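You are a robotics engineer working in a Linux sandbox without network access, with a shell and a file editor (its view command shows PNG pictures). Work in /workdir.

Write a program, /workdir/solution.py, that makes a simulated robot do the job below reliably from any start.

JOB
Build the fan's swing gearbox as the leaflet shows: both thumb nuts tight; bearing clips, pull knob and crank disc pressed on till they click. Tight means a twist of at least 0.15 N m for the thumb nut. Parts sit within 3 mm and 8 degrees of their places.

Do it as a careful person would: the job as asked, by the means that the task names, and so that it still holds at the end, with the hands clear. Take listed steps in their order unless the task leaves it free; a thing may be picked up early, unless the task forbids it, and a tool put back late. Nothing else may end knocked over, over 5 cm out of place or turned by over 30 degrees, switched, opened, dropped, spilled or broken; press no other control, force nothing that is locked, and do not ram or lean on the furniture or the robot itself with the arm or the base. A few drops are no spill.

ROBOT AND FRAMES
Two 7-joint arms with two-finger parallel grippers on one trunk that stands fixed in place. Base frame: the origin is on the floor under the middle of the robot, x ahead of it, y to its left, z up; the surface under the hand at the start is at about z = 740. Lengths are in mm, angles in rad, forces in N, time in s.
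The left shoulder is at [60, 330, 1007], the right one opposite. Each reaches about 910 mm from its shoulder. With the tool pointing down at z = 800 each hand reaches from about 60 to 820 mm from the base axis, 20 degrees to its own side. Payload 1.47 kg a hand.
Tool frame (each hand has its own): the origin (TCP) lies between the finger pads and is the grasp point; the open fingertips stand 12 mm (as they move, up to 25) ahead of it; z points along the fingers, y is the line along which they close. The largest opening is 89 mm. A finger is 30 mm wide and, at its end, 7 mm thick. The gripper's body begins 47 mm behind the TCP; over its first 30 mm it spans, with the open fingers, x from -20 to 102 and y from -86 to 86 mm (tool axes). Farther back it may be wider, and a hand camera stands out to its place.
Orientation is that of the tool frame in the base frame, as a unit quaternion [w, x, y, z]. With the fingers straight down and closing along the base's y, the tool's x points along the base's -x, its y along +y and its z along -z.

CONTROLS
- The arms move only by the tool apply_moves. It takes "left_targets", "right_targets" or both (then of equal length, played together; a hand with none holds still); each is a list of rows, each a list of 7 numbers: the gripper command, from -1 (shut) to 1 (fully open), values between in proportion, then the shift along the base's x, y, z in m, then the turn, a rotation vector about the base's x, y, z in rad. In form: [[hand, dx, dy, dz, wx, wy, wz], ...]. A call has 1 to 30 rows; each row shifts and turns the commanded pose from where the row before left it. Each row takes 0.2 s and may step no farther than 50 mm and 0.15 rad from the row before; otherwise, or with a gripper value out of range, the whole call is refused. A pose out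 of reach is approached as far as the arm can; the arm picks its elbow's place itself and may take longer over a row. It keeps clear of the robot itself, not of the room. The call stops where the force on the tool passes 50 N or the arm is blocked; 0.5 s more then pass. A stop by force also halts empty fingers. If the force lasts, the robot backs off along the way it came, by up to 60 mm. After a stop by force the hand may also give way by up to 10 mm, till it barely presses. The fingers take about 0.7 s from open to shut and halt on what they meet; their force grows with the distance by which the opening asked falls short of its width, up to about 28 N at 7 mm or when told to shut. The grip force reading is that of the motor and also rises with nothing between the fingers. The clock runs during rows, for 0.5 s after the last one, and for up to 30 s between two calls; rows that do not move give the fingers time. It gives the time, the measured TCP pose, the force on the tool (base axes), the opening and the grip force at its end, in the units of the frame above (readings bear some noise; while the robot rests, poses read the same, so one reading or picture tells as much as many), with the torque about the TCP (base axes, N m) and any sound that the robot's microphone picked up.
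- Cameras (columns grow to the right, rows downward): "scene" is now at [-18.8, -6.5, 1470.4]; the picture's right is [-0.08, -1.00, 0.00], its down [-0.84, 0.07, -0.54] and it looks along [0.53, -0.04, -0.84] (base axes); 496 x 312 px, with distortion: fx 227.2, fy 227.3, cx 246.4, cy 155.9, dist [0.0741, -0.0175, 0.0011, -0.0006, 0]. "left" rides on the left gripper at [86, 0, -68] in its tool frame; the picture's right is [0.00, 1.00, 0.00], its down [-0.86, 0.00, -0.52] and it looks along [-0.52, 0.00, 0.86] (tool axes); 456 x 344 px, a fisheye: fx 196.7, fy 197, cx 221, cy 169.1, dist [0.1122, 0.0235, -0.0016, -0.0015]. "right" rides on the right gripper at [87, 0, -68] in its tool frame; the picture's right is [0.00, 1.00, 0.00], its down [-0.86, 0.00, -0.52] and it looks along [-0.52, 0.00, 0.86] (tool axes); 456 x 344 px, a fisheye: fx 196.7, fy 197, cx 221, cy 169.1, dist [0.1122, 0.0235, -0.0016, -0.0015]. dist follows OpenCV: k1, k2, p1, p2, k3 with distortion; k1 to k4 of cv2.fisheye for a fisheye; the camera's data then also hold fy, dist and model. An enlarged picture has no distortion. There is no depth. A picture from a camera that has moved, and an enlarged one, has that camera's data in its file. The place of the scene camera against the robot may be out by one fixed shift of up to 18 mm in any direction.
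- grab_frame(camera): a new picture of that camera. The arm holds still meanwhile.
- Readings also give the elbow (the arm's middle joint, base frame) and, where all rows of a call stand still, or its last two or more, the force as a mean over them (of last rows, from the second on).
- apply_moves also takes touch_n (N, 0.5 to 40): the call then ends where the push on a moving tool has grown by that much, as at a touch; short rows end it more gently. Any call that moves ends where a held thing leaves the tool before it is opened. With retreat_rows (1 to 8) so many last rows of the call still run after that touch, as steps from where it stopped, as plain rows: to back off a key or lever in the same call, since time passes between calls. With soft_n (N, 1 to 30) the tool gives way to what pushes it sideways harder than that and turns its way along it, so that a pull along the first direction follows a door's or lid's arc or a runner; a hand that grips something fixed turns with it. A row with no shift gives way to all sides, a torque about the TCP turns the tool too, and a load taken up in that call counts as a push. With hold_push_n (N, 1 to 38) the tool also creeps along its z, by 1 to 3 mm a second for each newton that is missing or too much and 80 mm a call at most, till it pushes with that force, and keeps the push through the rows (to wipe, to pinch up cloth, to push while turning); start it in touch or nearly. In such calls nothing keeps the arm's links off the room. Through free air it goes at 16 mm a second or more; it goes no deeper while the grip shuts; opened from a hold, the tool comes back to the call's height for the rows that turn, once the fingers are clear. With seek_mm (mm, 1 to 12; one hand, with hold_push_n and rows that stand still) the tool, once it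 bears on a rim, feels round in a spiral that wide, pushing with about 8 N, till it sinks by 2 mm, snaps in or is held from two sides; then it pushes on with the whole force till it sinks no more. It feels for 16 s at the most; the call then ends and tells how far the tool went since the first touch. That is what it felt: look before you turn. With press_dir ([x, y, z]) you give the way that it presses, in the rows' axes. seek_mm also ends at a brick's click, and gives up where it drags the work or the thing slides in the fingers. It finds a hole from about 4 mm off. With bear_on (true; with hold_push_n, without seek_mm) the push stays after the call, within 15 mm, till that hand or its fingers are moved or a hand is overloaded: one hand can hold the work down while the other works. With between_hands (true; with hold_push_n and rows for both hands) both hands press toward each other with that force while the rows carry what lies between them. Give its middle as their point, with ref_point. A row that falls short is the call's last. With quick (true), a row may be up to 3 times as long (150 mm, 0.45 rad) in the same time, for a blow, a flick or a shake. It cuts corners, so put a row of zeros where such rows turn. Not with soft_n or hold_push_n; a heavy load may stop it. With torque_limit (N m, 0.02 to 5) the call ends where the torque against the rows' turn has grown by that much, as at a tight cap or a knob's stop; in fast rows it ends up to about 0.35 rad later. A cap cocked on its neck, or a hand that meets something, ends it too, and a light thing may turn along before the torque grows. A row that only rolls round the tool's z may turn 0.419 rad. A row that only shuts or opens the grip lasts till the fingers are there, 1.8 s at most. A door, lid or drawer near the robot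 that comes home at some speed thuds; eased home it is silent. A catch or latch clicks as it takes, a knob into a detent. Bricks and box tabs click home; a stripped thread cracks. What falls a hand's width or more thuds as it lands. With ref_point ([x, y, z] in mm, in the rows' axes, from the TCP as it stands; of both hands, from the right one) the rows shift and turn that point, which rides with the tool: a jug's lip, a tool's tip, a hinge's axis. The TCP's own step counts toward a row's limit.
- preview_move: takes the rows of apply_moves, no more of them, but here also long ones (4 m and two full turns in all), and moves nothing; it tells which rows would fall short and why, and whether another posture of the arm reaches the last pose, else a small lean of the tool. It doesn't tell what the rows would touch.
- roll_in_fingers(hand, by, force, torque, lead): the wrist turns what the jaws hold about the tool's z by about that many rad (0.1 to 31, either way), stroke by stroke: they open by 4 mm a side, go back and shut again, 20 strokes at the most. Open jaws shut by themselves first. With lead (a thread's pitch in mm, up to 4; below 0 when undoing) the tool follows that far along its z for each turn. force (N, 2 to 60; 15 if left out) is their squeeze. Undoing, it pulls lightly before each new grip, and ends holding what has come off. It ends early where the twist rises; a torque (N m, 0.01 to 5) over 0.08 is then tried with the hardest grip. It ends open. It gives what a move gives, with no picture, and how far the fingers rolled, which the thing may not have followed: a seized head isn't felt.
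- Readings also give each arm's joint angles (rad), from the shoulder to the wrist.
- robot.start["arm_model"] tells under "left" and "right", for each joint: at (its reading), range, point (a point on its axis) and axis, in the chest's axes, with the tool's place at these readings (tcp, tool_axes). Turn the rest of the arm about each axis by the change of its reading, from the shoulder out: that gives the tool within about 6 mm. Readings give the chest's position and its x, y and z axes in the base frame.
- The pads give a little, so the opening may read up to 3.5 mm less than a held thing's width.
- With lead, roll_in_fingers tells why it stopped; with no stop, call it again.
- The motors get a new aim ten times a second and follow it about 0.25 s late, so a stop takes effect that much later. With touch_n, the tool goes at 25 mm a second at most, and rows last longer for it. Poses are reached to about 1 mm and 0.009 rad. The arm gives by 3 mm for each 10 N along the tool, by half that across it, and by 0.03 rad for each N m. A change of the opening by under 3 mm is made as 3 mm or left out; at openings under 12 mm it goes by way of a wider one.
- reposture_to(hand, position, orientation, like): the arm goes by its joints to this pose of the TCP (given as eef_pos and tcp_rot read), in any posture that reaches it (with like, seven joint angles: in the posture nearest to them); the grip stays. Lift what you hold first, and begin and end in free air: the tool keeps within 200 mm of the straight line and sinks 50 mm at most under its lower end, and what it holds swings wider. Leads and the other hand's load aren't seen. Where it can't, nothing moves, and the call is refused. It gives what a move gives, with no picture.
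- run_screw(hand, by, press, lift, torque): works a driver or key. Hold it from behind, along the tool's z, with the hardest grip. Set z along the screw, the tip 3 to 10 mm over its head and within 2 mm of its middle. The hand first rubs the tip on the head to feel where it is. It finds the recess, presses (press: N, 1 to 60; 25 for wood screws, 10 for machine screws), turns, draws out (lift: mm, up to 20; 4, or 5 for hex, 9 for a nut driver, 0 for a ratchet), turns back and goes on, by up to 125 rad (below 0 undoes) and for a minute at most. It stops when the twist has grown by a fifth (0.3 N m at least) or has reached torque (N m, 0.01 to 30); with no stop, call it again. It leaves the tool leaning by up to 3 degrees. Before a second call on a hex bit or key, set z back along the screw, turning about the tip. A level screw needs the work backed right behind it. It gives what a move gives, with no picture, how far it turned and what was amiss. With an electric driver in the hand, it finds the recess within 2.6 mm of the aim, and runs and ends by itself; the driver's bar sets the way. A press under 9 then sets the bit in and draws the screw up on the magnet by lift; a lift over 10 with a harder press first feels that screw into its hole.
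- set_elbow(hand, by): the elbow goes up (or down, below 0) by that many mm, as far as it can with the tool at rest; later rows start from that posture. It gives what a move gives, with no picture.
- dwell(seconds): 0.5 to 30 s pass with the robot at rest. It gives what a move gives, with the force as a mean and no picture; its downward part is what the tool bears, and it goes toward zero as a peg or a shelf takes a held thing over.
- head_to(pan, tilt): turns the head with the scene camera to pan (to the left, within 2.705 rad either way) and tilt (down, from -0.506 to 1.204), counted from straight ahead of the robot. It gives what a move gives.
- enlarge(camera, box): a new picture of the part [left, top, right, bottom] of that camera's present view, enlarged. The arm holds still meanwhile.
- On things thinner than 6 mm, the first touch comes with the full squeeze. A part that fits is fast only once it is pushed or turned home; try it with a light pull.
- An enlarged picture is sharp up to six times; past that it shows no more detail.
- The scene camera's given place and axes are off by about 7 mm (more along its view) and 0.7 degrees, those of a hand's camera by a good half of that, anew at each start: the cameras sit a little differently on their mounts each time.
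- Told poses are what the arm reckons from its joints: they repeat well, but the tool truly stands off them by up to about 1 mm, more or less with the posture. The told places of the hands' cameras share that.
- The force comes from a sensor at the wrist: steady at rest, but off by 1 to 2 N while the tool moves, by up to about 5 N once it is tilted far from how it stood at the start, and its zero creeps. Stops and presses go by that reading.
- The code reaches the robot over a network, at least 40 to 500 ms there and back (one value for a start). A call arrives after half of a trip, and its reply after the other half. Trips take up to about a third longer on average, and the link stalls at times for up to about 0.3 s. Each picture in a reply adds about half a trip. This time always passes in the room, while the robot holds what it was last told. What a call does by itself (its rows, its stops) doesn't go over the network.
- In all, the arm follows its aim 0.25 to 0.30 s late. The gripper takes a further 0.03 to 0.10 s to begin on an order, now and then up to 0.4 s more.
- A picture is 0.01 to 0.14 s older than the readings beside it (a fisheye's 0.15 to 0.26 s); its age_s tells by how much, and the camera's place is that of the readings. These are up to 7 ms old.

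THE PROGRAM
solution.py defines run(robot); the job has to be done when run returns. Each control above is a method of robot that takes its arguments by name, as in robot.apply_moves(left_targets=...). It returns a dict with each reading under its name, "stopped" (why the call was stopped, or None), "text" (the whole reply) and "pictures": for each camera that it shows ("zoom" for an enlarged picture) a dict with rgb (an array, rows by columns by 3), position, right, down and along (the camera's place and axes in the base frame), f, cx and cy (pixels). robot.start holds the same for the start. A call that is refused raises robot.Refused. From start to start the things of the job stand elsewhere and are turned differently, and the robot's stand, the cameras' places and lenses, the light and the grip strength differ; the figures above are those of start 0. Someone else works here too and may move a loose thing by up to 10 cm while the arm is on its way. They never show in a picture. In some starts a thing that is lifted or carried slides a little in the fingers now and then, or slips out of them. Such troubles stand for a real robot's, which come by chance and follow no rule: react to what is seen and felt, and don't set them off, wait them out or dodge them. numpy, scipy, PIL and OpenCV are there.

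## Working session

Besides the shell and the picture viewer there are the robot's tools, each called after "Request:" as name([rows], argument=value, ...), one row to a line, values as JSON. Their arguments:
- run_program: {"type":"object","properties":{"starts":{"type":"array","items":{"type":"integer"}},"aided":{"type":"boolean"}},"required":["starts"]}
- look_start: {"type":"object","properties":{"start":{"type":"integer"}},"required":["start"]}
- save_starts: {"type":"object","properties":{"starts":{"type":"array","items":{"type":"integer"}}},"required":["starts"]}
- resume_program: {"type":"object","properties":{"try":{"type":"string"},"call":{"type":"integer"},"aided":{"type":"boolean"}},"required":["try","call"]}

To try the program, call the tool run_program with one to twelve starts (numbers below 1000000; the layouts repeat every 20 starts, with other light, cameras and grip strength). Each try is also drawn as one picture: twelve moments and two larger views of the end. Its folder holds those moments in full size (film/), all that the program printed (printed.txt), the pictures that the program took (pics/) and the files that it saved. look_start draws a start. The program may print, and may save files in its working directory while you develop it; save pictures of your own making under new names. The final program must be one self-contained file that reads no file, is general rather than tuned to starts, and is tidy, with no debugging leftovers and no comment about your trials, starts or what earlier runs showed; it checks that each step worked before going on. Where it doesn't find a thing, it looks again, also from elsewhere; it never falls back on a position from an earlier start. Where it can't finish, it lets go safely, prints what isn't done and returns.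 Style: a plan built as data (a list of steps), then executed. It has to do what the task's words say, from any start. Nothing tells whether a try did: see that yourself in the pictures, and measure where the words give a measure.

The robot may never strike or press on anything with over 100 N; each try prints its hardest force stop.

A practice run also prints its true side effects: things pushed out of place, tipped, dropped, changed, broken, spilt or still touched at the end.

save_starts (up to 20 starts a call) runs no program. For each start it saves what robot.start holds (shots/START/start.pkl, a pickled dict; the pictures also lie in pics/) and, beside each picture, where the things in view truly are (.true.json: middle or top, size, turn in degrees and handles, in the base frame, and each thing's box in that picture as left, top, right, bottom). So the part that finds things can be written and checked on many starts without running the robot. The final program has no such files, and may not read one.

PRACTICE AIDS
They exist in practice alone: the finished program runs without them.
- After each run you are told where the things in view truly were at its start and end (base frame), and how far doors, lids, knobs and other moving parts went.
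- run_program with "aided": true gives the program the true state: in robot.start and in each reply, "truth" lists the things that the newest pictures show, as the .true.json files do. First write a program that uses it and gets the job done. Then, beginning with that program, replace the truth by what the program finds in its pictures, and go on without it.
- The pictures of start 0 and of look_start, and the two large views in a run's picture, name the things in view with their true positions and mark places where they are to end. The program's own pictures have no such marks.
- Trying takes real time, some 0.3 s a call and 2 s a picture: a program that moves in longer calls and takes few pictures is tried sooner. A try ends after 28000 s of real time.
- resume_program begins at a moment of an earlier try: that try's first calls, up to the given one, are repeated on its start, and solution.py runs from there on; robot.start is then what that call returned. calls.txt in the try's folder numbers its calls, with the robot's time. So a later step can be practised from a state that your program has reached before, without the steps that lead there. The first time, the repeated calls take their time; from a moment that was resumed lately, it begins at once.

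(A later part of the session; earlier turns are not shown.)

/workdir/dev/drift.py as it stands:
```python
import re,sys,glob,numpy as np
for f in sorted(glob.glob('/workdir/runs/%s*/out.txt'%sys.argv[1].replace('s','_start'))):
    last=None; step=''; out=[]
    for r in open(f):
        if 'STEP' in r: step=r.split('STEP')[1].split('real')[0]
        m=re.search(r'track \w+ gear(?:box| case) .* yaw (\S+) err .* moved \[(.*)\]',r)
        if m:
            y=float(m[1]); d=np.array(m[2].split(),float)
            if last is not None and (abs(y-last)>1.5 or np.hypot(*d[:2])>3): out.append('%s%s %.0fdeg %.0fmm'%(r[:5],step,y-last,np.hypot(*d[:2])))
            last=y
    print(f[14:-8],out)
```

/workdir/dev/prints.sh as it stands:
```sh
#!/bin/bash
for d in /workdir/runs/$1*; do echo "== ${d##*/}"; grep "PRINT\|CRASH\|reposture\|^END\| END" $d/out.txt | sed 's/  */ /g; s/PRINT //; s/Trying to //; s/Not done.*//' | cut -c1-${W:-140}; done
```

Request:
run_program(starts=[200,201,203,204,186,188,191,193,196,197,187,198], aided=true)

```text
start 200: the program ran to its end; ended at 2658 s after 1744 calls; force stops 0; side effects: none; picture: runs/032_start200/film.png
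truly, at the start (base frame, mm): steel worm middle [498.0, 210.0, 753.0], turned -137.0 degrees; long steel axle middle [562.0, 209.0, 775.0], turned -90.0 degrees; long steel axle middle [562.0, 165.0, 775.0], turned -90.0 degrees; white worm wheel middle [298.0, -33.0, 756.0], turned 173.0 degrees; yellow double gear middle [418.0, 13.0, 760.0], turned 26.0 degrees; gear spacer middle [418.0, 80.0, 756.0], turned -167.0 degrees; large red gear middle [352.0, -195.0, 757.0], turned -90.0 degrees; clutch sleeve middle [271.0, 23.0, 749.0], turned -90.0 degrees; gear cover middle [464.0, -275.0, 761.0], turned -8.0 degrees; bearing clip middle [412.0, -119.0, 752.0], turned -126.0 degrees; bearing clip middle [513.0, 323.0, 752.0], turned -143.0 degrees; thumb nut middle [640.0, -142.0, 746.0], turned -89.0 degrees; thumb nut middle [552.0, -36.0, 754.0], turned 124.0 degrees; pull knob middle [324.0, -102.0, 758.0], turned -137.0 degrees; crank disc middle [571.0, -134.0, 757.0], turned -93.0 degrees; gear case middle [487.0, -50.0, 774.0], turned -90.0 degrees
truly, at the end (base frame, mm): steel worm middle [493.0, 0.0, 762.0], turned 83.0 degrees; long steel axle middle [483.0, -71.0, 777.0], turned -106.0 degrees; long steel axle middle [490.0, -20.0, 777.0], turned -97.0 degrees; white worm wheel middle [489.0, -20.0, 766.0], turned -99.0 degrees; yellow double gear middle [487.0, -44.0, 770.0], turned -4.0 degrees; gear spacer middle [483.0, -71.0, 766.0], turned -83.0 degrees; large red gear middle [483.0, -71.0, 779.0], turned 90.0 degrees; clutch sleeve middle [490.0, -21.0, 779.0], turned -43.0 degrees; gear cover middle [487.0, -45.0, 776.0], turned 83.0 degrees; bearing clip middle [511.0, -2.0, 768.0], turned -97.0 degrees; bearing clip middle [474.0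, 3.0, 768.0], turned 83.0 degrees; thumb nut middle [640.0, -142.0, 746.0], turned -89.0 degrees; thumb nut middle [496.0, 25.0, 795.0], turned -149.0 degrees; pull knob middle [325.0, -103.0, 758.0], turned -48.0 degrees; crank disc middle [571.0, -134.0, 757.0], turned -94.0 degrees; white plug middle [543.0, 525.0, 746.0], turned 90.0 degrees

start 201: the program ran to its end; ended at 3345 s after 1749 calls; force stops 0; side effects: none; picture: runs/032_start201/film.png
truly, at the start (base frame, mm): steel worm middle [446.0, 81.0, 753.0], turned -109.0 degrees; long steel axle middle [612.0, 309.0, 775.0], turned -90.0 degrees; short brass axle middle [612.0, 221.0, 765.0], turned -90.0 degrees; long steel axle middle [612.0, 265.0, 775.0], turned -90.0 degrees; white worm wheel middle [632.0, 32.0, 756.0], turned 45.0 degrees; yellow double gear middle [693.0, 166.0, 752.0], turned -18.0 degrees; gear spacer middle [432.0, 423.0, 756.0], turned -83.0 degrees; large red gear middle [402.0, -95.0, 757.0], turned -90.0 degrees; clutch sleeve middle [313.0, 16.0, 747.0], turned -85.0 degrees; gear cover middle [587.0, -175.0, 761.0], turned -90.0 degrees; bearing clip middle [668.0, 309.0, 752.0], turned 151.0 degrees; bearing clip middle [352.0, 201.0, 752.0], turned -146.0 degrees; thumb nut middle [644.0, -146.0, 754.0], turned 168.0 degrees; thumb nut middle [320.0, -289.0, 750.0], turned 69.0 degrees; pull knob middle [456.0, -211.0, 758.0], turned -102.0 degrees; crank disc middle [514.0, -98.0, 757.0], turned 89.0 degrees
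truly, at the end (base frame, mm): steel worm middle [535.0, 100.0, 762.0], turned 88.0 degrees; long steel axle middle [534.0, 79.0, 777.0], turned 38.0 degrees; white worm wheel middle [534.0, 78.0, 766.0], turned 38.0 degrees; yellow double gear middle [533.0, 55.0, 770.0], turned -115.0 degrees; gear spacer middle [532.0, 28.0, 766.0], turned 7.0 degrees; large red gear middle [532.0, 28.0, 779.0], turned -126.0 degrees; clutch sleeve middle [534.0, 78.0, 779.0], turned 66.0 degrees; gear cover middle [533.0, 54.0, 776.0], turned 88.0 degrees; bearing clip middle [553.0, 99.0, 768.0], turned 88.0 degrees; thumb nut middle [535.0, 124.0, 795.0], turned -175.0 degrees; thumb nut middle [318.0, -288.0, 749.0], turned 69.0 degrees; pull knob middle [458.0, -212.0, 758.0], turned -13.0 degrees; crank disc middle [514.0, -98.0, 757.0], turned 89.0 degrees; purple plug middle [593.0, 541.0, 746.0], turned 90.0 degrees; red plug middle [593.0, 583.0, 746.0], turned 90.0 degrees; white plug middle [593.0, 625.0, 746.0], turned 90.0 degrees

start 203: the program ran to its end; ended at 2748 s after 1730 calls; force stops 0; side effects: none; picture: runs/032_start203/film.png
truly, at the start (base frame, mm): steel worm middle [468.0, 38.0, 753.0], turned -139.0 degrees; long steel axle middle [662.0, 259.0, 775.0], turned -90.0 degrees; long steel axle middle [662.0, 215.0, 775.0], turned -90.0 degrees; white worm wheel middle [715.0, 29.0, 756.0], turned 140.0 degrees; yellow double gear middle [514.0, -100.0, 760.0], turned 36.0 degrees; gear spacer middle [614.0, 375.0, 756.0], turned -88.0 degrees; large red gear middle [452.0, -145.0, 757.0], turned -90.0 degrees; clutch sleeve middle [683.0, -36.0, 752.0], turned -146.0 degrees; gear cover middle [609.0, -305.0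, 761.0], turned -98.0 degrees; bearing clip middle [414.0, 244.0, 752.0], turned 16.0 degrees; bearing clip middle [554.0, 338.0, 752.0], turned 74.0 degrees; thumb nut middle [515.0, -373.0, 754.0], turned 131.0 degrees; thumb nut middle [390.0, -326.0, 754.0], turned -156.0 degrees; pull knob middle [518.0, -42.0, 758.0], turned 75.0 degrees; crank disc middle [403.0, -103.0, 757.0], turned 3.0 degrees; blue work board middle [552.0, 0.0, 750.0], turned -90.0 degrees
truly, at the end (base frame, mm): steel worm middle [587.0, 48.0, 762.0], turned -94.0 degrees; long steel axle middle [582.0, -23.0, 777.0], turned 79.0 degrees; long steel axle middle [585.0, 27.0, 777.0], turned 36.0 degrees; white worm wheel middle [585.0, 27.0, 766.0], turned 33.0 degrees; yellow double gear middle [583.0, 4.0, 770.0], turned 17.0 degrees; gear spacer middle [582.0, -23.0, 766.0], turned 135.0 degrees; large red gear middle [582.0, -23.0, 779.0], turned 82.0 degrees; gear cover middle [583.0, 2.0, 776.0], turned 86.0 degrees; bearing clip middle [605.0, 47.0, 768.0], turned 86.0 degrees; bearing clip middle [567.0, 50.0, 768.0], turned -93.0 degrees; thumb nut middle [515.0, -373.0, 754.0], turned 131.0 degrees; thumb nut middle [588.0, 73.0, 795.0], turned -120.0 degrees; pull knob middle [519.0, -42.0, 758.0], turned -15.0 degrees; crank disc middle [403.0, -103.0, 757.0], turned 3.0 degrees; white plug middle [643.0, 575.0, 746.0], turned 90.0 degrees; red plug middle [643.0, 533.0, 746.0], turned 90.0 degrees

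start 204: the program ran to its end; ended at 2922 s after 1737 calls; force stops 0; side effects: none; picture: runs/032_start204/film.png
truly, at the start (base frame, mm): steel worm middle [660.0, 331.0, 753.0], turned 58.0 degrees; long steel axle middle [612.0, 259.0, 775.0], turned -90.0 degrees; long steel axle middle [612.0, 215.0, 775.0], turned -90.0 degrees; white worm wheel middle [312.0, 233.0, 752.0], turned -6.0 degrees; yellow double gear middle [428.0, -32.0, 760.0], turned -84.0 degrees; gear spacer middle [367.0, 328.0, 756.0], turned 147.0 degrees; large red gear middle [402.0, -145.0, 757.0], turned -90.0 degrees; clutch sleeve middle [671.0, -125.0, 752.0], turned -87.0 degrees; gear cover middle [561.0, -321.0, 761.0], turned 84.0 degrees; bearing clip middle [592.0, 325.0, 752.0], turned 148.0 degrees; bearing clip middle [362.0, 147.0, 752.0], turned -85.0 degrees; thumb nut middle [609.0, -12.0, 754.0], turned -139.0 degrees; thumb nut middle [338.0, -124.0, 754.0], turned 28.0 degrees; pull knob middle [673.0, -84.0, 758.0], turned -57.0 degrees; crank disc middle [486.0, -334.0, 757.0], turned -155.0 degrees; gear case middle [537.0, 0.0, 774.0], turned -90.0 degrees
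truly, at the end (base frame, mm): steel worm middle [542.0, 48.0, 762.0], turned 81.0 degrees; long steel axle middle [533.0, -23.0, 777.0], turned 73.0 degrees; long steel axle middle [540.0, 27.0, 777.0], turned 63.0 degrees; white worm wheel middle [540.0, 27.0, 766.0], turned 74.0 degrees; yellow double gear middle [537.0, 3.0, 770.0], turned 4.0 degrees; gear spacer middle [533.0, -24.0, 766.0], turned -130.0 degrees; large red gear middle [533.0, -24.0, 779.0], turned -174.0 degrees; clutch sleeve middle [540.0, 27.0, 779.0], turned 21.0 degrees; gear cover middle [536.0, 2.0, 776.0], turned -99.0 degrees; bearing clip middle [525.0, 51.0, 768.0], turned 81.0 degrees; bearing clip middle [562.0, 45.0, 768.0], turned -98.0 degrees; thumb nut middle [547.0, 72.0, 795.0], turned -42.0 degrees; thumb nut middle [338.0, -124.0, 754.0], turned 28.0 degrees; pull knob middle [675.0, -84.0, 758.0], turned 32.0 degrees; crank disc middle [486.0, -334.0, 757.0], turned -155.0 degrees; white plug middle [593.0, 575.0, 746.0], turned 90.0 degrees

start 186: the program ran to its end; ended at 3160 s after 1705 calls; force stops 0; side effects: none; picture: runs/032_start186/film.png
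truly, at the start (base frame, mm): steel worm middle [476.0, -22.0, 753.0], turned 128.0 degrees; long steel axle middle [662.0, 309.0, 775.0], turned -90.0 degrees; short brass axle middle [662.0, 221.0, 765.0], turned -90.0 degrees; long steel axle middle [662.0, 265.0, 775.0], turned -90.0 degrees; white worm wheel middle [642.0, 403.0, 756.0], turned 34.0 degrees; yellow double gear middle [482.0, 407.0, 760.0], turned -173.0 degrees; gear spacer middle [496.0, 283.0, 756.0], turned 144.0 degrees; large red gear middle [452.0, -95.0, 757.0], turned -90.0 degrees; clutch sleeve middle [408.0, 10.0, 752.0], turned 138.0 degrees; gear cover middle [645.0, -223.0, 761.0], turned 165.0 degrees; bearing clip middle [401.0, -24.0, 752.0], turned -65.0 degrees; bearing clip middle [378.0, 216.0, 752.0], turned -170.0 degrees; thumb nut middle [516.0, -86.0, 754.0], turned -79.0 degrees; thumb nut middle [529.0, -318.0, 754.0], turned -39.0 degrees; pull knob middle [623.0, -68.0, 758.0], turned -35.0 degrees; crank disc middle [666.0, -11.0, 757.0], turned -61.0 degrees
truly, at the end (base frame, mm): steel worm middle [592.0, 97.0, 762.0], turned -96.0 degrees; long steel axle middle [584.0, 26.0, 777.0], turned -141.0 degrees; long steel axle middle [589.0, 77.0, 777.0], turned 84.0 degrees; white worm wheel middle [589.0, 77.0, 766.0], turned 117.0 degrees; yellow double gear middle [587.0, 53.0, 770.0], turned 6.0 degrees; gear spacer middle [583.0, 26.0, 766.0], turned -125.0 degrees; large red gear middle [584.0, 26.0, 779.0], turned -143.0 degrees; clutch sleeve middle [589.0, 76.0, 779.0], turned -149.0 degrees; gear cover middle [586.0, 52.0, 776.0], turned -97.0 degrees; bearing clip middle [572.0, 100.0, 768.0], turned 83.0 degrees; bearing clip middle [610.0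, 96.0, 768.0], turned -96.0 degrees; thumb nut middle [594.0, 122.0, 795.0], turned 16.0 degrees; thumb nut middle [529.0, -318.0, 754.0], turned -39.0 degrees; pull knob middle [624.0, -66.0, 758.0], turned 54.0 degrees; crank disc middle [666.0, -11.0, 757.0], turned -61.0 degrees; purple plug middle [643.0, 541.0, 746.0], turned 90.0 degrees

start 188: the program ran to its end; ended at 2900 s after 1825 calls; force stops 0; side effects: none; picture: runs/032_start188/film.png
truly, at the start (base frame, mm): steel worm middle [551.0, 1.0, 753.0], turned -87.0 degrees; long steel axle middle [512.0, 259.0, 775.0], turned -90.0 degrees; short brass axle middle [512.0, 171.0, 765.0], turned -90.0 degrees; long steel axle middle [512.0, 215.0, 775.0], turned -90.0 degrees; white worm wheel middle [349.0, 272.0, 756.0], turned -99.0 degrees; yellow double gear middle [258.0, 36.0, 760.0], turned -136.0 degrees; gear spacer middle [573.0, 137.0, 756.0], turned -37.0 degrees; large red gear middle [302.0, -145.0, 757.0], turned -90.0 degrees; clutch sleeve middle [319.0, -55.0, 752.0], turned 57.0 degrees; gear cover middle [356.0, -302.0, 761.0], turned 8.0 degrees; bearing clip middle [454.0, 376.0, 752.0], turned -10.0 degrees; bearing clip middle [542.0, 92.0, 752.0], turned -78.0 degrees; thumb nut middle [568.0, -205.0, 754.0], turned 65.0 degrees; thumb nut middle [458.0, 113.0, 754.0], turned 34.0 degrees; pull knob middle [267.0, -213.0, 758.0], turned -108.0 degrees; crank disc middle [222.0, -263.0, 756.0], turned 128.0 degrees
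truly, at the end (base frame, mm): steel worm middle [442.0, 47.0, 762.0], turned 83.0 degrees; long steel axle middle [434.0, -25.0, 777.0], turned -85.0 degrees; long steel axle middle [440.0, 26.0, 777.0], turned 134.0 degrees; white worm wheel middle [440.0, 26.0, 766.0], turned -17.0 degrees; yellow double gear middle [437.0, 2.0, 770.0], turned -7.0 degrees; gear spacer middle [434.0, -24.0, 766.0], turned 103.0 degrees; large red gear middle [434.0, -25.0, 779.0], turned 174.0 degrees; clutch sleeve middle [440.0, 26.0, 779.0], turned -132.0 degrees; gear cover middle [436.0, 0.0, 776.0], turned -97.0 degrees; bearing clip middle [423.0, 49.0, 768.0], turned 84.0 degrees; bearing clip middle [461.0, 45.0, 768.0], turned -97.0 degrees; thumb nut middle [568.0, -205.0, 754.0], turned 65.0 degrees; thumb nut middle [445.0, 71.0, 795.0], turned -61.0 degrees; pull knob middle [268.0, -214.0, 758.0], turned -20.0 degrees; crank disc middle [220.0, -262.0, 755.0], turned 132.0 degrees; white plug middle [493.0, 575.0, 746.0], turned 90.0 degrees

start 191: the program ran to its end; ended at 2886 s after 1734 calls; force stops 0; side effects: none; picture: runs/032_start191/film.png
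truly, at the start (base frame, mm): steel worm middle [286.0, 251.0, 753.0], turned -95.0 degrees; long steel axle middle [512.0, 259.0, 775.0], turned -90.0 degrees; short brass axle middle [512.0, 171.0, 765.0], turned -90.0 degrees; long steel axle middle [512.0, 215.0, 775.0], turned -90.0 degrees; white worm wheel middle [252.0, 342.0, 756.0], turned 98.0 degrees; yellow double gear middle [561.0, 312.0, 760.0], turned -165.0 degrees; gear spacer middle [306.0, 186.0, 756.0], turned 23.0 degrees; large red gear middle [302.0, -145.0, 757.0], turned -90.0 degrees; clutch sleeve middle [379.0, 84.0, 752.0], turned 151.0 degrees; gear cover middle [525.0, -211.0, 761.0], turned -77.0 degrees; bearing clip middle [264.0, 113.0, 752.0], turned 106.0 degrees; bearing clip middle [499.0, 81.0, 752.0], turned 6.0 degrees; thumb nut middle [331.0, -3.0, 754.0], turned 119.0 degrees; thumb nut middle [317.0, 79.0, 754.0], turned -27.0 degrees; pull knob middle [293.0, -93.0, 758.0], turned 144.0 degrees; crank disc middle [229.0, 3.0, 757.0], turned -125.0 degrees
truly, at the end (base frame, mm): steel worm middle [443.0, 50.0, 762.0], turned 82.0 degrees; long steel axle middle [441.0, 30.0, 777.0], turned 72.0 degrees; white worm wheel middle [441.0, 30.0, 766.0], turned -169.0 degrees; yellow double gear middle [438.0, 6.0, 770.0], turned -83.0 degrees; gear spacer middle [434.0, -21.0, 766.0], turned 60.0 degrees; large red gear middle [433.0, -21.0, 779.0], turned -146.0 degrees; clutch sleeve middle [441.0, 30.0, 779.0], turned 55.0 degrees; gear cover middle [437.0, 5.0, 776.0], turned 82.0 degrees; bearing clip middle [425.0, 54.0, 768.0], turned 81.0 degrees; bearing clip middle [463.0, 48.0, 768.0], turned -98.0 degrees; thumb nut middle [448.0, 75.0, 795.0], turned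 -154.0 degrees; thumb nut middle [317.0, 79.0, 754.0], turned -27.0 degrees; pull knob middle [291.0, -94.0, 758.0], turned -126.0 degrees; crank disc middle [229.0, 3.0, 757.0], turned -125.0 degrees; white plug middle [493.0, 575.0, 746.0], turned 90.0 degrees; red plug middle [493.0, 533.0, 746.0], turned 90.0 degrees

start 193: the program ran to its end; ended at 3351 s after 1819 calls; force stops 0; side effects: none; picture: runs/032_start193/film.png
truly, at the start (base frame, mm): steel worm middle [577.0, 382.0, 753.0], turned 52.0 degrees; long steel axle middle [662.0, 259.0, 775.0], turned -90.0 degrees; long steel axle middle [662.0, 215.0, 775.0], turned -90.0 degrees; white worm wheel middle [448.0, 356.0, 756.0], turned -95.0 degrees; yellow double gear middle [517.0, -7.0, 760.0], turned 123.0 degrees; gear spacer middle [383.0, 191.0, 756.0], turned 114.0 degrees; large red gear middle [452.0, -145.0, 757.0], turned -90.0 degrees; clutch sleeve middle [694.0, -27.0, 752.0], turned -36.0 degrees; gear cover middle [577.0, -304.0, 761.0], turned 47.0 degrees; bearing clip middle [651.0, 344.0, 752.0], turned 74.0 degrees; bearing clip middle [600.0, 116.0, 752.0], turned -116.0 degrees; thumb nut middle [466.0, 75.0, 754.0], turned 65.0 degrees; thumb nut middle [726.0, -232.0, 754.0], turned -137.0 degrees; pull knob middle [354.0, -106.0, 755.0], turned 164.0 degrees; crank disc middle [505.0, -174.0, 757.0], turned -67.0 degrees; blue work board middle [552.0, 0.0, 750.0], turned -90.0 degrees
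truly, at the end (base frame, mm): steel worm middle [593.0, 47.0, 762.0], turned -97.0 degrees; long steel axle middle [591.0, 27.0, 777.0], turned 69.0 degrees; white worm wheel middle [591.0, 26.0, 766.0], turned 130.0 degrees; yellow double gear middle [587.0, 2.0, 770.0], turned 100.0 degrees; gear spacer middle [584.0, -24.0, 766.0], turned -18.0 degrees; large red gear middle [584.0, -24.0, 779.0], turned 171.0 degrees; clutch sleeve middle [590.0, 26.0, 779.0], turned -58.0 degrees; gear cover middle [587.0, 1.0, 776.0], turned 83.0 degrees; bearing clip middle [574.0, 50.0, 768.0], turned 82.0 degrees; bearing clip middle [612.0, 45.0, 768.0], turned 82.0 degrees; thumb nut middle [596.0, 72.0, 795.0], turned -169.0 degrees; thumb nut middle [726.0, -232.0, 754.0], turned -137.0 degrees; pull knob middle [354.0, -106.0, 755.0], turned 164.0 degrees; crank disc middle [505.0, -174.0, 757.0], turned -67.0 degrees; white plug middle [643.0, 575.0, 746.0], turned 90.0 degrees; red plug middle [643.0, 533.0, 746.0], turned 90.0 degrees

start 196: the program ran to its end; ended at 3056 s after 1693 calls; force stops 0; side effects: none; picture: runs/032_start196/film.png
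truly, at the start (base frame, mm): steel worm middle [658.0, -31.0, 753.0], turned -107.0 degrees; long steel axle middle [612.0, 309.0, 775.0], turned -90.0 degrees; long steel axle middle [612.0, 265.0, 775.0], turned -90.0 degrees; white worm wheel middle [490.0, 421.0, 756.0], turned -40.0 degrees; yellow double gear middle [356.0, 261.0, 760.0], turned -30.0 degrees; gear spacer middle [392.0, 89.0, 756.0], turned 102.0 degrees; large red gear middle [402.0, -95.0, 757.0], turned -90.0 degrees; clutch sleeve middle [459.0, -337.0, 752.0], turned 125.0 degrees; gear cover middle [556.0, -142.0, 761.0], turned 88.0 degrees; bearing clip middle [690.0, 248.0, 744.0], turned -64.0 degrees; bearing clip middle [466.0, 298.0, 752.0], turned 17.0 degrees; thumb nut middle [450.0, 87.0, 754.0], turned 151.0 degrees; thumb nut middle [665.0, -154.0, 754.0], turned 146.0 degrees; pull knob middle [309.0, -105.0, 750.0], turned 148.0 degrees; crank disc middle [321.0, -290.0, 755.0], turned -48.0 degrees; blue work board middle [502.0, 50.0, 750.0], turned -90.0 degrees
truly, at the end (base frame, mm): long steel axle middle [533.0, 29.0, 777.0], turned 78.0 degrees; long steel axle middle [538.0, 80.0, 777.0], turned 74.0 degrees; white worm wheel middle [538.0, 79.0, 766.0], turned -179.0 degrees; yellow double gear middle [535.0, 55.0, 770.0], turned -133.0 degrees; gear spacer middle [533.0, 29.0, 766.0], turned -115.0 degrees; large red gear middle [533.0, 29.0, 779.0], turned 3.0 degrees; clutch sleeve middle [538.0, 79.0, 779.0], turned 79.0 degrees; gear cover middle [535.0, 55.0, 776.0], turned -96.0 degrees; bearing clip middle [559.0, 99.0, 768.0], turned -95.0 degrees; thumb nut middle [542.0, 125.0, 795.0], turned 29.0 degrees; thumb nut middle [665.0, -154.0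, 754.0], turned 146.0 degrees; pull knob middle [309.0, -105.0, 750.0], turned 148.0 degrees; crank disc middle [318.0, -290.0, 754.0], turned -47.0 degrees; purple plug middle [593.0, 541.0, 746.0], turned 90.0 degrees; red plug middle [593.0, 583.0, 746.0], turned 90.0 degrees; white plug middle [593.0, 625.0, 746.0], turned 90.0 degrees

start 197: the program ran to its end; ended at 2853 s after 1749 calls; force stops 0; side effects: none; picture: runs/032_start197/film.png
truly, at the start (base frame, mm): steel worm middle [380.0, 36.0, 753.0], turned -112.0 degrees; long steel axle middle [612.0, 159.0, 775.0], turned -90.0 degrees; short brass axle middle [612.0, 71.0, 765.0], turned -90.0 degrees; long steel axle middle [612.0, 115.0, 775.0], turned -90.0 degrees; white worm wheel middle [481.0, 203.0, 756.0], turned -105.0 degrees; yellow double gear middle [444.0, -123.0, 760.0], turned 30.0 degrees; gear spacer middle [311.0, 95.0, 746.0], turned -87.0 degrees; large red gear middle [402.0, -245.0, 757.0], turned -90.0 degrees; clutch sleeve middle [510.0, -277.0, 752.0], turned 169.0 degrees; gear cover middle [622.0, -298.0, 761.0], turned -18.0 degrees; bearing clip middle [574.0, 218.0, 752.0], turned -52.0 degrees; bearing clip middle [411.0, 203.0, 752.0], turned -109.0 degrees; thumb nut middle [366.0, -437.0, 754.0], turned -4.0 degrees; thumb nut middle [560.0, -207.0, 754.0], turned 12.0 degrees; pull knob middle [695.0, -207.0, 750.0], turned -30.0 degrees; crank disc middle [633.0, -196.0, 757.0], turned 118.0 degrees
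truly, at the end (base frame, mm): steel worm middle [536.0, -51.0, 762.0], turned 85.0 degrees; long steel axle middle [529.0, -123.0, 777.0], turned 114.0 degrees; long steel axle middle [534.0, -72.0, 777.0], turned 85.0 degrees; white worm wheel middle [534.0, -73.0, 766.0], turned 25.0 degrees; yellow double gear middle [532.0, -96.0, 770.0], turned 103.0 degrees; gear spacer middle [530.0, -123.0, 766.0], turned -164.0 degrees; large red gear middle [529.0, -123.0, 779.0], turned -48.0 degrees; clutch sleeve middle [534.0, -73.0, 779.0], turned 98.0 degrees; gear cover middle [532.0, -98.0, 776.0], turned -96.0 degrees; bearing clip middle [555.0, -53.0, 768.0], turned -95.0 degrees; bearing clip middle [517.0, -50.0, 768.0], turned -95.0 degrees; thumb nut middle [365.0, -437.0, 754.0], turned -4.0 degrees; thumb nut middle [538.0, -27.0, 795.0], turned 86.0 degrees; pull knob middle [695.0, -207.0, 750.0], turned -30.0 degrees; crank disc middle [633.0, -196.0, 757.0], turned 118.0 degrees; white plug middle [593.0, 475.0, 746.0], turned 90.0 degrees

start 187: the program ran to its end; ended at 3272 s after 1772 calls; force stops 1, the hardest at 50 N; side effects: none; picture: runs/032_start187/film.png
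truly, at the start (base frame, mm): steel worm middle [714.0, -4.0, 753.0], turned -176.0 degrees; long steel axle middle [712.0, 309.0, 775.0], turned -90.0 degrees; long steel axle middle [712.0, 265.0, 775.0], turned -90.0 degrees; white worm wheel middle [413.0, 43.0, 753.0], turned -164.0 degrees; yellow double gear middle [431.0, 227.0, 760.0], turned 103.0 degrees; gear spacer middle [701.0, 176.0, 756.0], turned 54.0 degrees; large red gear middle [502.0, -95.0, 757.0], turned -90.0 degrees; clutch sleeve middle [728.0, -46.0, 752.0], turned -91.0 degrees; gear cover middle [626.0, -263.0, 761.0], turned 77.0 degrees; bearing clip middle [501.0, 148.0, 752.0], turned -117.0 degrees; bearing clip middle [498.0, 66.0, 752.0], turned -61.0 degrees; thumb nut middle [473.0, -234.0, 754.0], turned 118.0 degrees; thumb nut middle [759.0, -87.0, 754.0], turned -34.0 degrees; pull knob middle [424.0, -166.0, 758.0], turned -146.0 degrees; crank disc middle [538.0, -337.0, 757.0], turned -53.0 degrees; blue work board middle [602.0, 50.0, 750.0], turned -90.0 degrees
truly, at the end (base frame, mm): steel worm middle [641.0, 99.0, 762.0], turned -95.0 degrees; long steel axle middle [639.0, 79.0, 777.0], turned 70.0 degrees; white worm wheel middle [639.0, 78.0, 766.0], turned -91.0 degrees; yellow double gear middle [636.0, 55.0, 770.0], turned -128.0 degrees; large red gear middle [634.0, 28.0, 779.0], turned -115.0 degrees; gear cover middle [636.0, 53.0, 776.0], turned 84.0 degrees; bearing clip middle [660.0, 98.0, 768.0], turned 85.0 degrees; bearing clip middle [622.0, 101.0, 768.0], turned 85.0 degrees; thumb nut middle [473.0, -234.0, 754.0], turned 118.0 degrees; thumb nut middle [643.0, 124.0, 795.0], turned -69.0 degrees; pull knob middle [424.0, -168.0,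 758.0], turned -73.0 degrees; crank disc middle [538.0, -337.0, 757.0], turned -53.0 degrees; purple plug middle [693.0, 541.0, 746.0], turned 90.0 degrees; red plug middle [693.0, 583.0, 746.0], turned 90.0 degrees; white plug middle [693.0, 625.0, 746.0], turned 90.0 degrees

start 198: the program ran to its end; ended at 2766 s after 1713 calls; force stops 0; side effects: none; picture: runs/032_start198/film.png
truly, at the start (base frame, mm): steel worm middle [637.0, 303.0, 753.0], turned 13.0 degrees; long steel axle middle [612.0, 259.0, 775.0], turned -90.0 degrees; long steel axle middle [612.0, 215.0, 775.0], turned -90.0 degrees; white worm wheel middle [407.0, 350.0, 756.0], turned -67.0 degrees; yellow double gear middle [620.0, 26.0, 760.0], turned -68.0 degrees; gear spacer middle [334.0, 280.0, 756.0], turned -59.0 degrees; large red gear middle [402.0, -145.0, 757.0], turned -90.0 degrees; clutch sleeve middle [662.0, -274.0, 752.0], turned -39.0 degrees; gear cover middle [425.0, 3.0, 761.0], turned -109.0 degrees; bearing clip middle [528.0, 343.0, 752.0], turned -88.0 degrees; bearing clip middle [315.0, 243.0, 744.0], turned 33.0 degrees; thumb nut middle [637.0, -239.0, 754.0], turned 89.0 degrees; thumb nut middle [313.0, -236.0, 746.0], turned 45.0 degrees; pull knob middle [572.0, -275.0, 758.0], turned 1.0 degrees; crank disc middle [444.0, -356.0, 757.0], turned 164.0 degrees; gear case middle [537.0, 0.0, 774.0], turned -90.0 degrees
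truly, at the end (base frame, mm): steel worm middle [535.0, 48.0, 762.0], turned 86.0 degrees; long steel axle middle [531.0, -24.0, 777.0], turned 153.0 degrees; long steel axle middle [534.0, 27.0, 777.0], turned 76.0 degrees; white worm wheel middle [534.0, 27.0, 766.0], turned 15.0 degrees; yellow double gear middle [533.0, 3.0, 770.0], turned 63.0 degrees; gear spacer middle [531.0, -24.0, 766.0], turned -108.0 degrees; large red gear middle [531.0, -24.0, 779.0], turned 2.0 degrees; clutch sleeve middle [534.0, 27.0, 779.0], turned 124.0 degrees; gear cover middle [533.0, 1.0, 776.0], turned 87.0 degrees; bearing clip middle [555.0, 47.0, 768.0], turned -94.0 degrees; bearing clip middle [517.0, 49.0, 768.0], turned 86.0 degrees; thumb nut middle [537.0, 72.0, 795.0], turned 99.0 degrees; thumb nut middle [313.0, -236.0, 746.0], turned 45.0 degrees; pull knob middle [572.0, -277.0, 758.0], turned -89.0 degrees; crank disc middle [444.0, -356.0, 757.0], turned 164.0 degrees; white plug middle [593.0, 575.0, 746.0], turned 90.0 degrees
```

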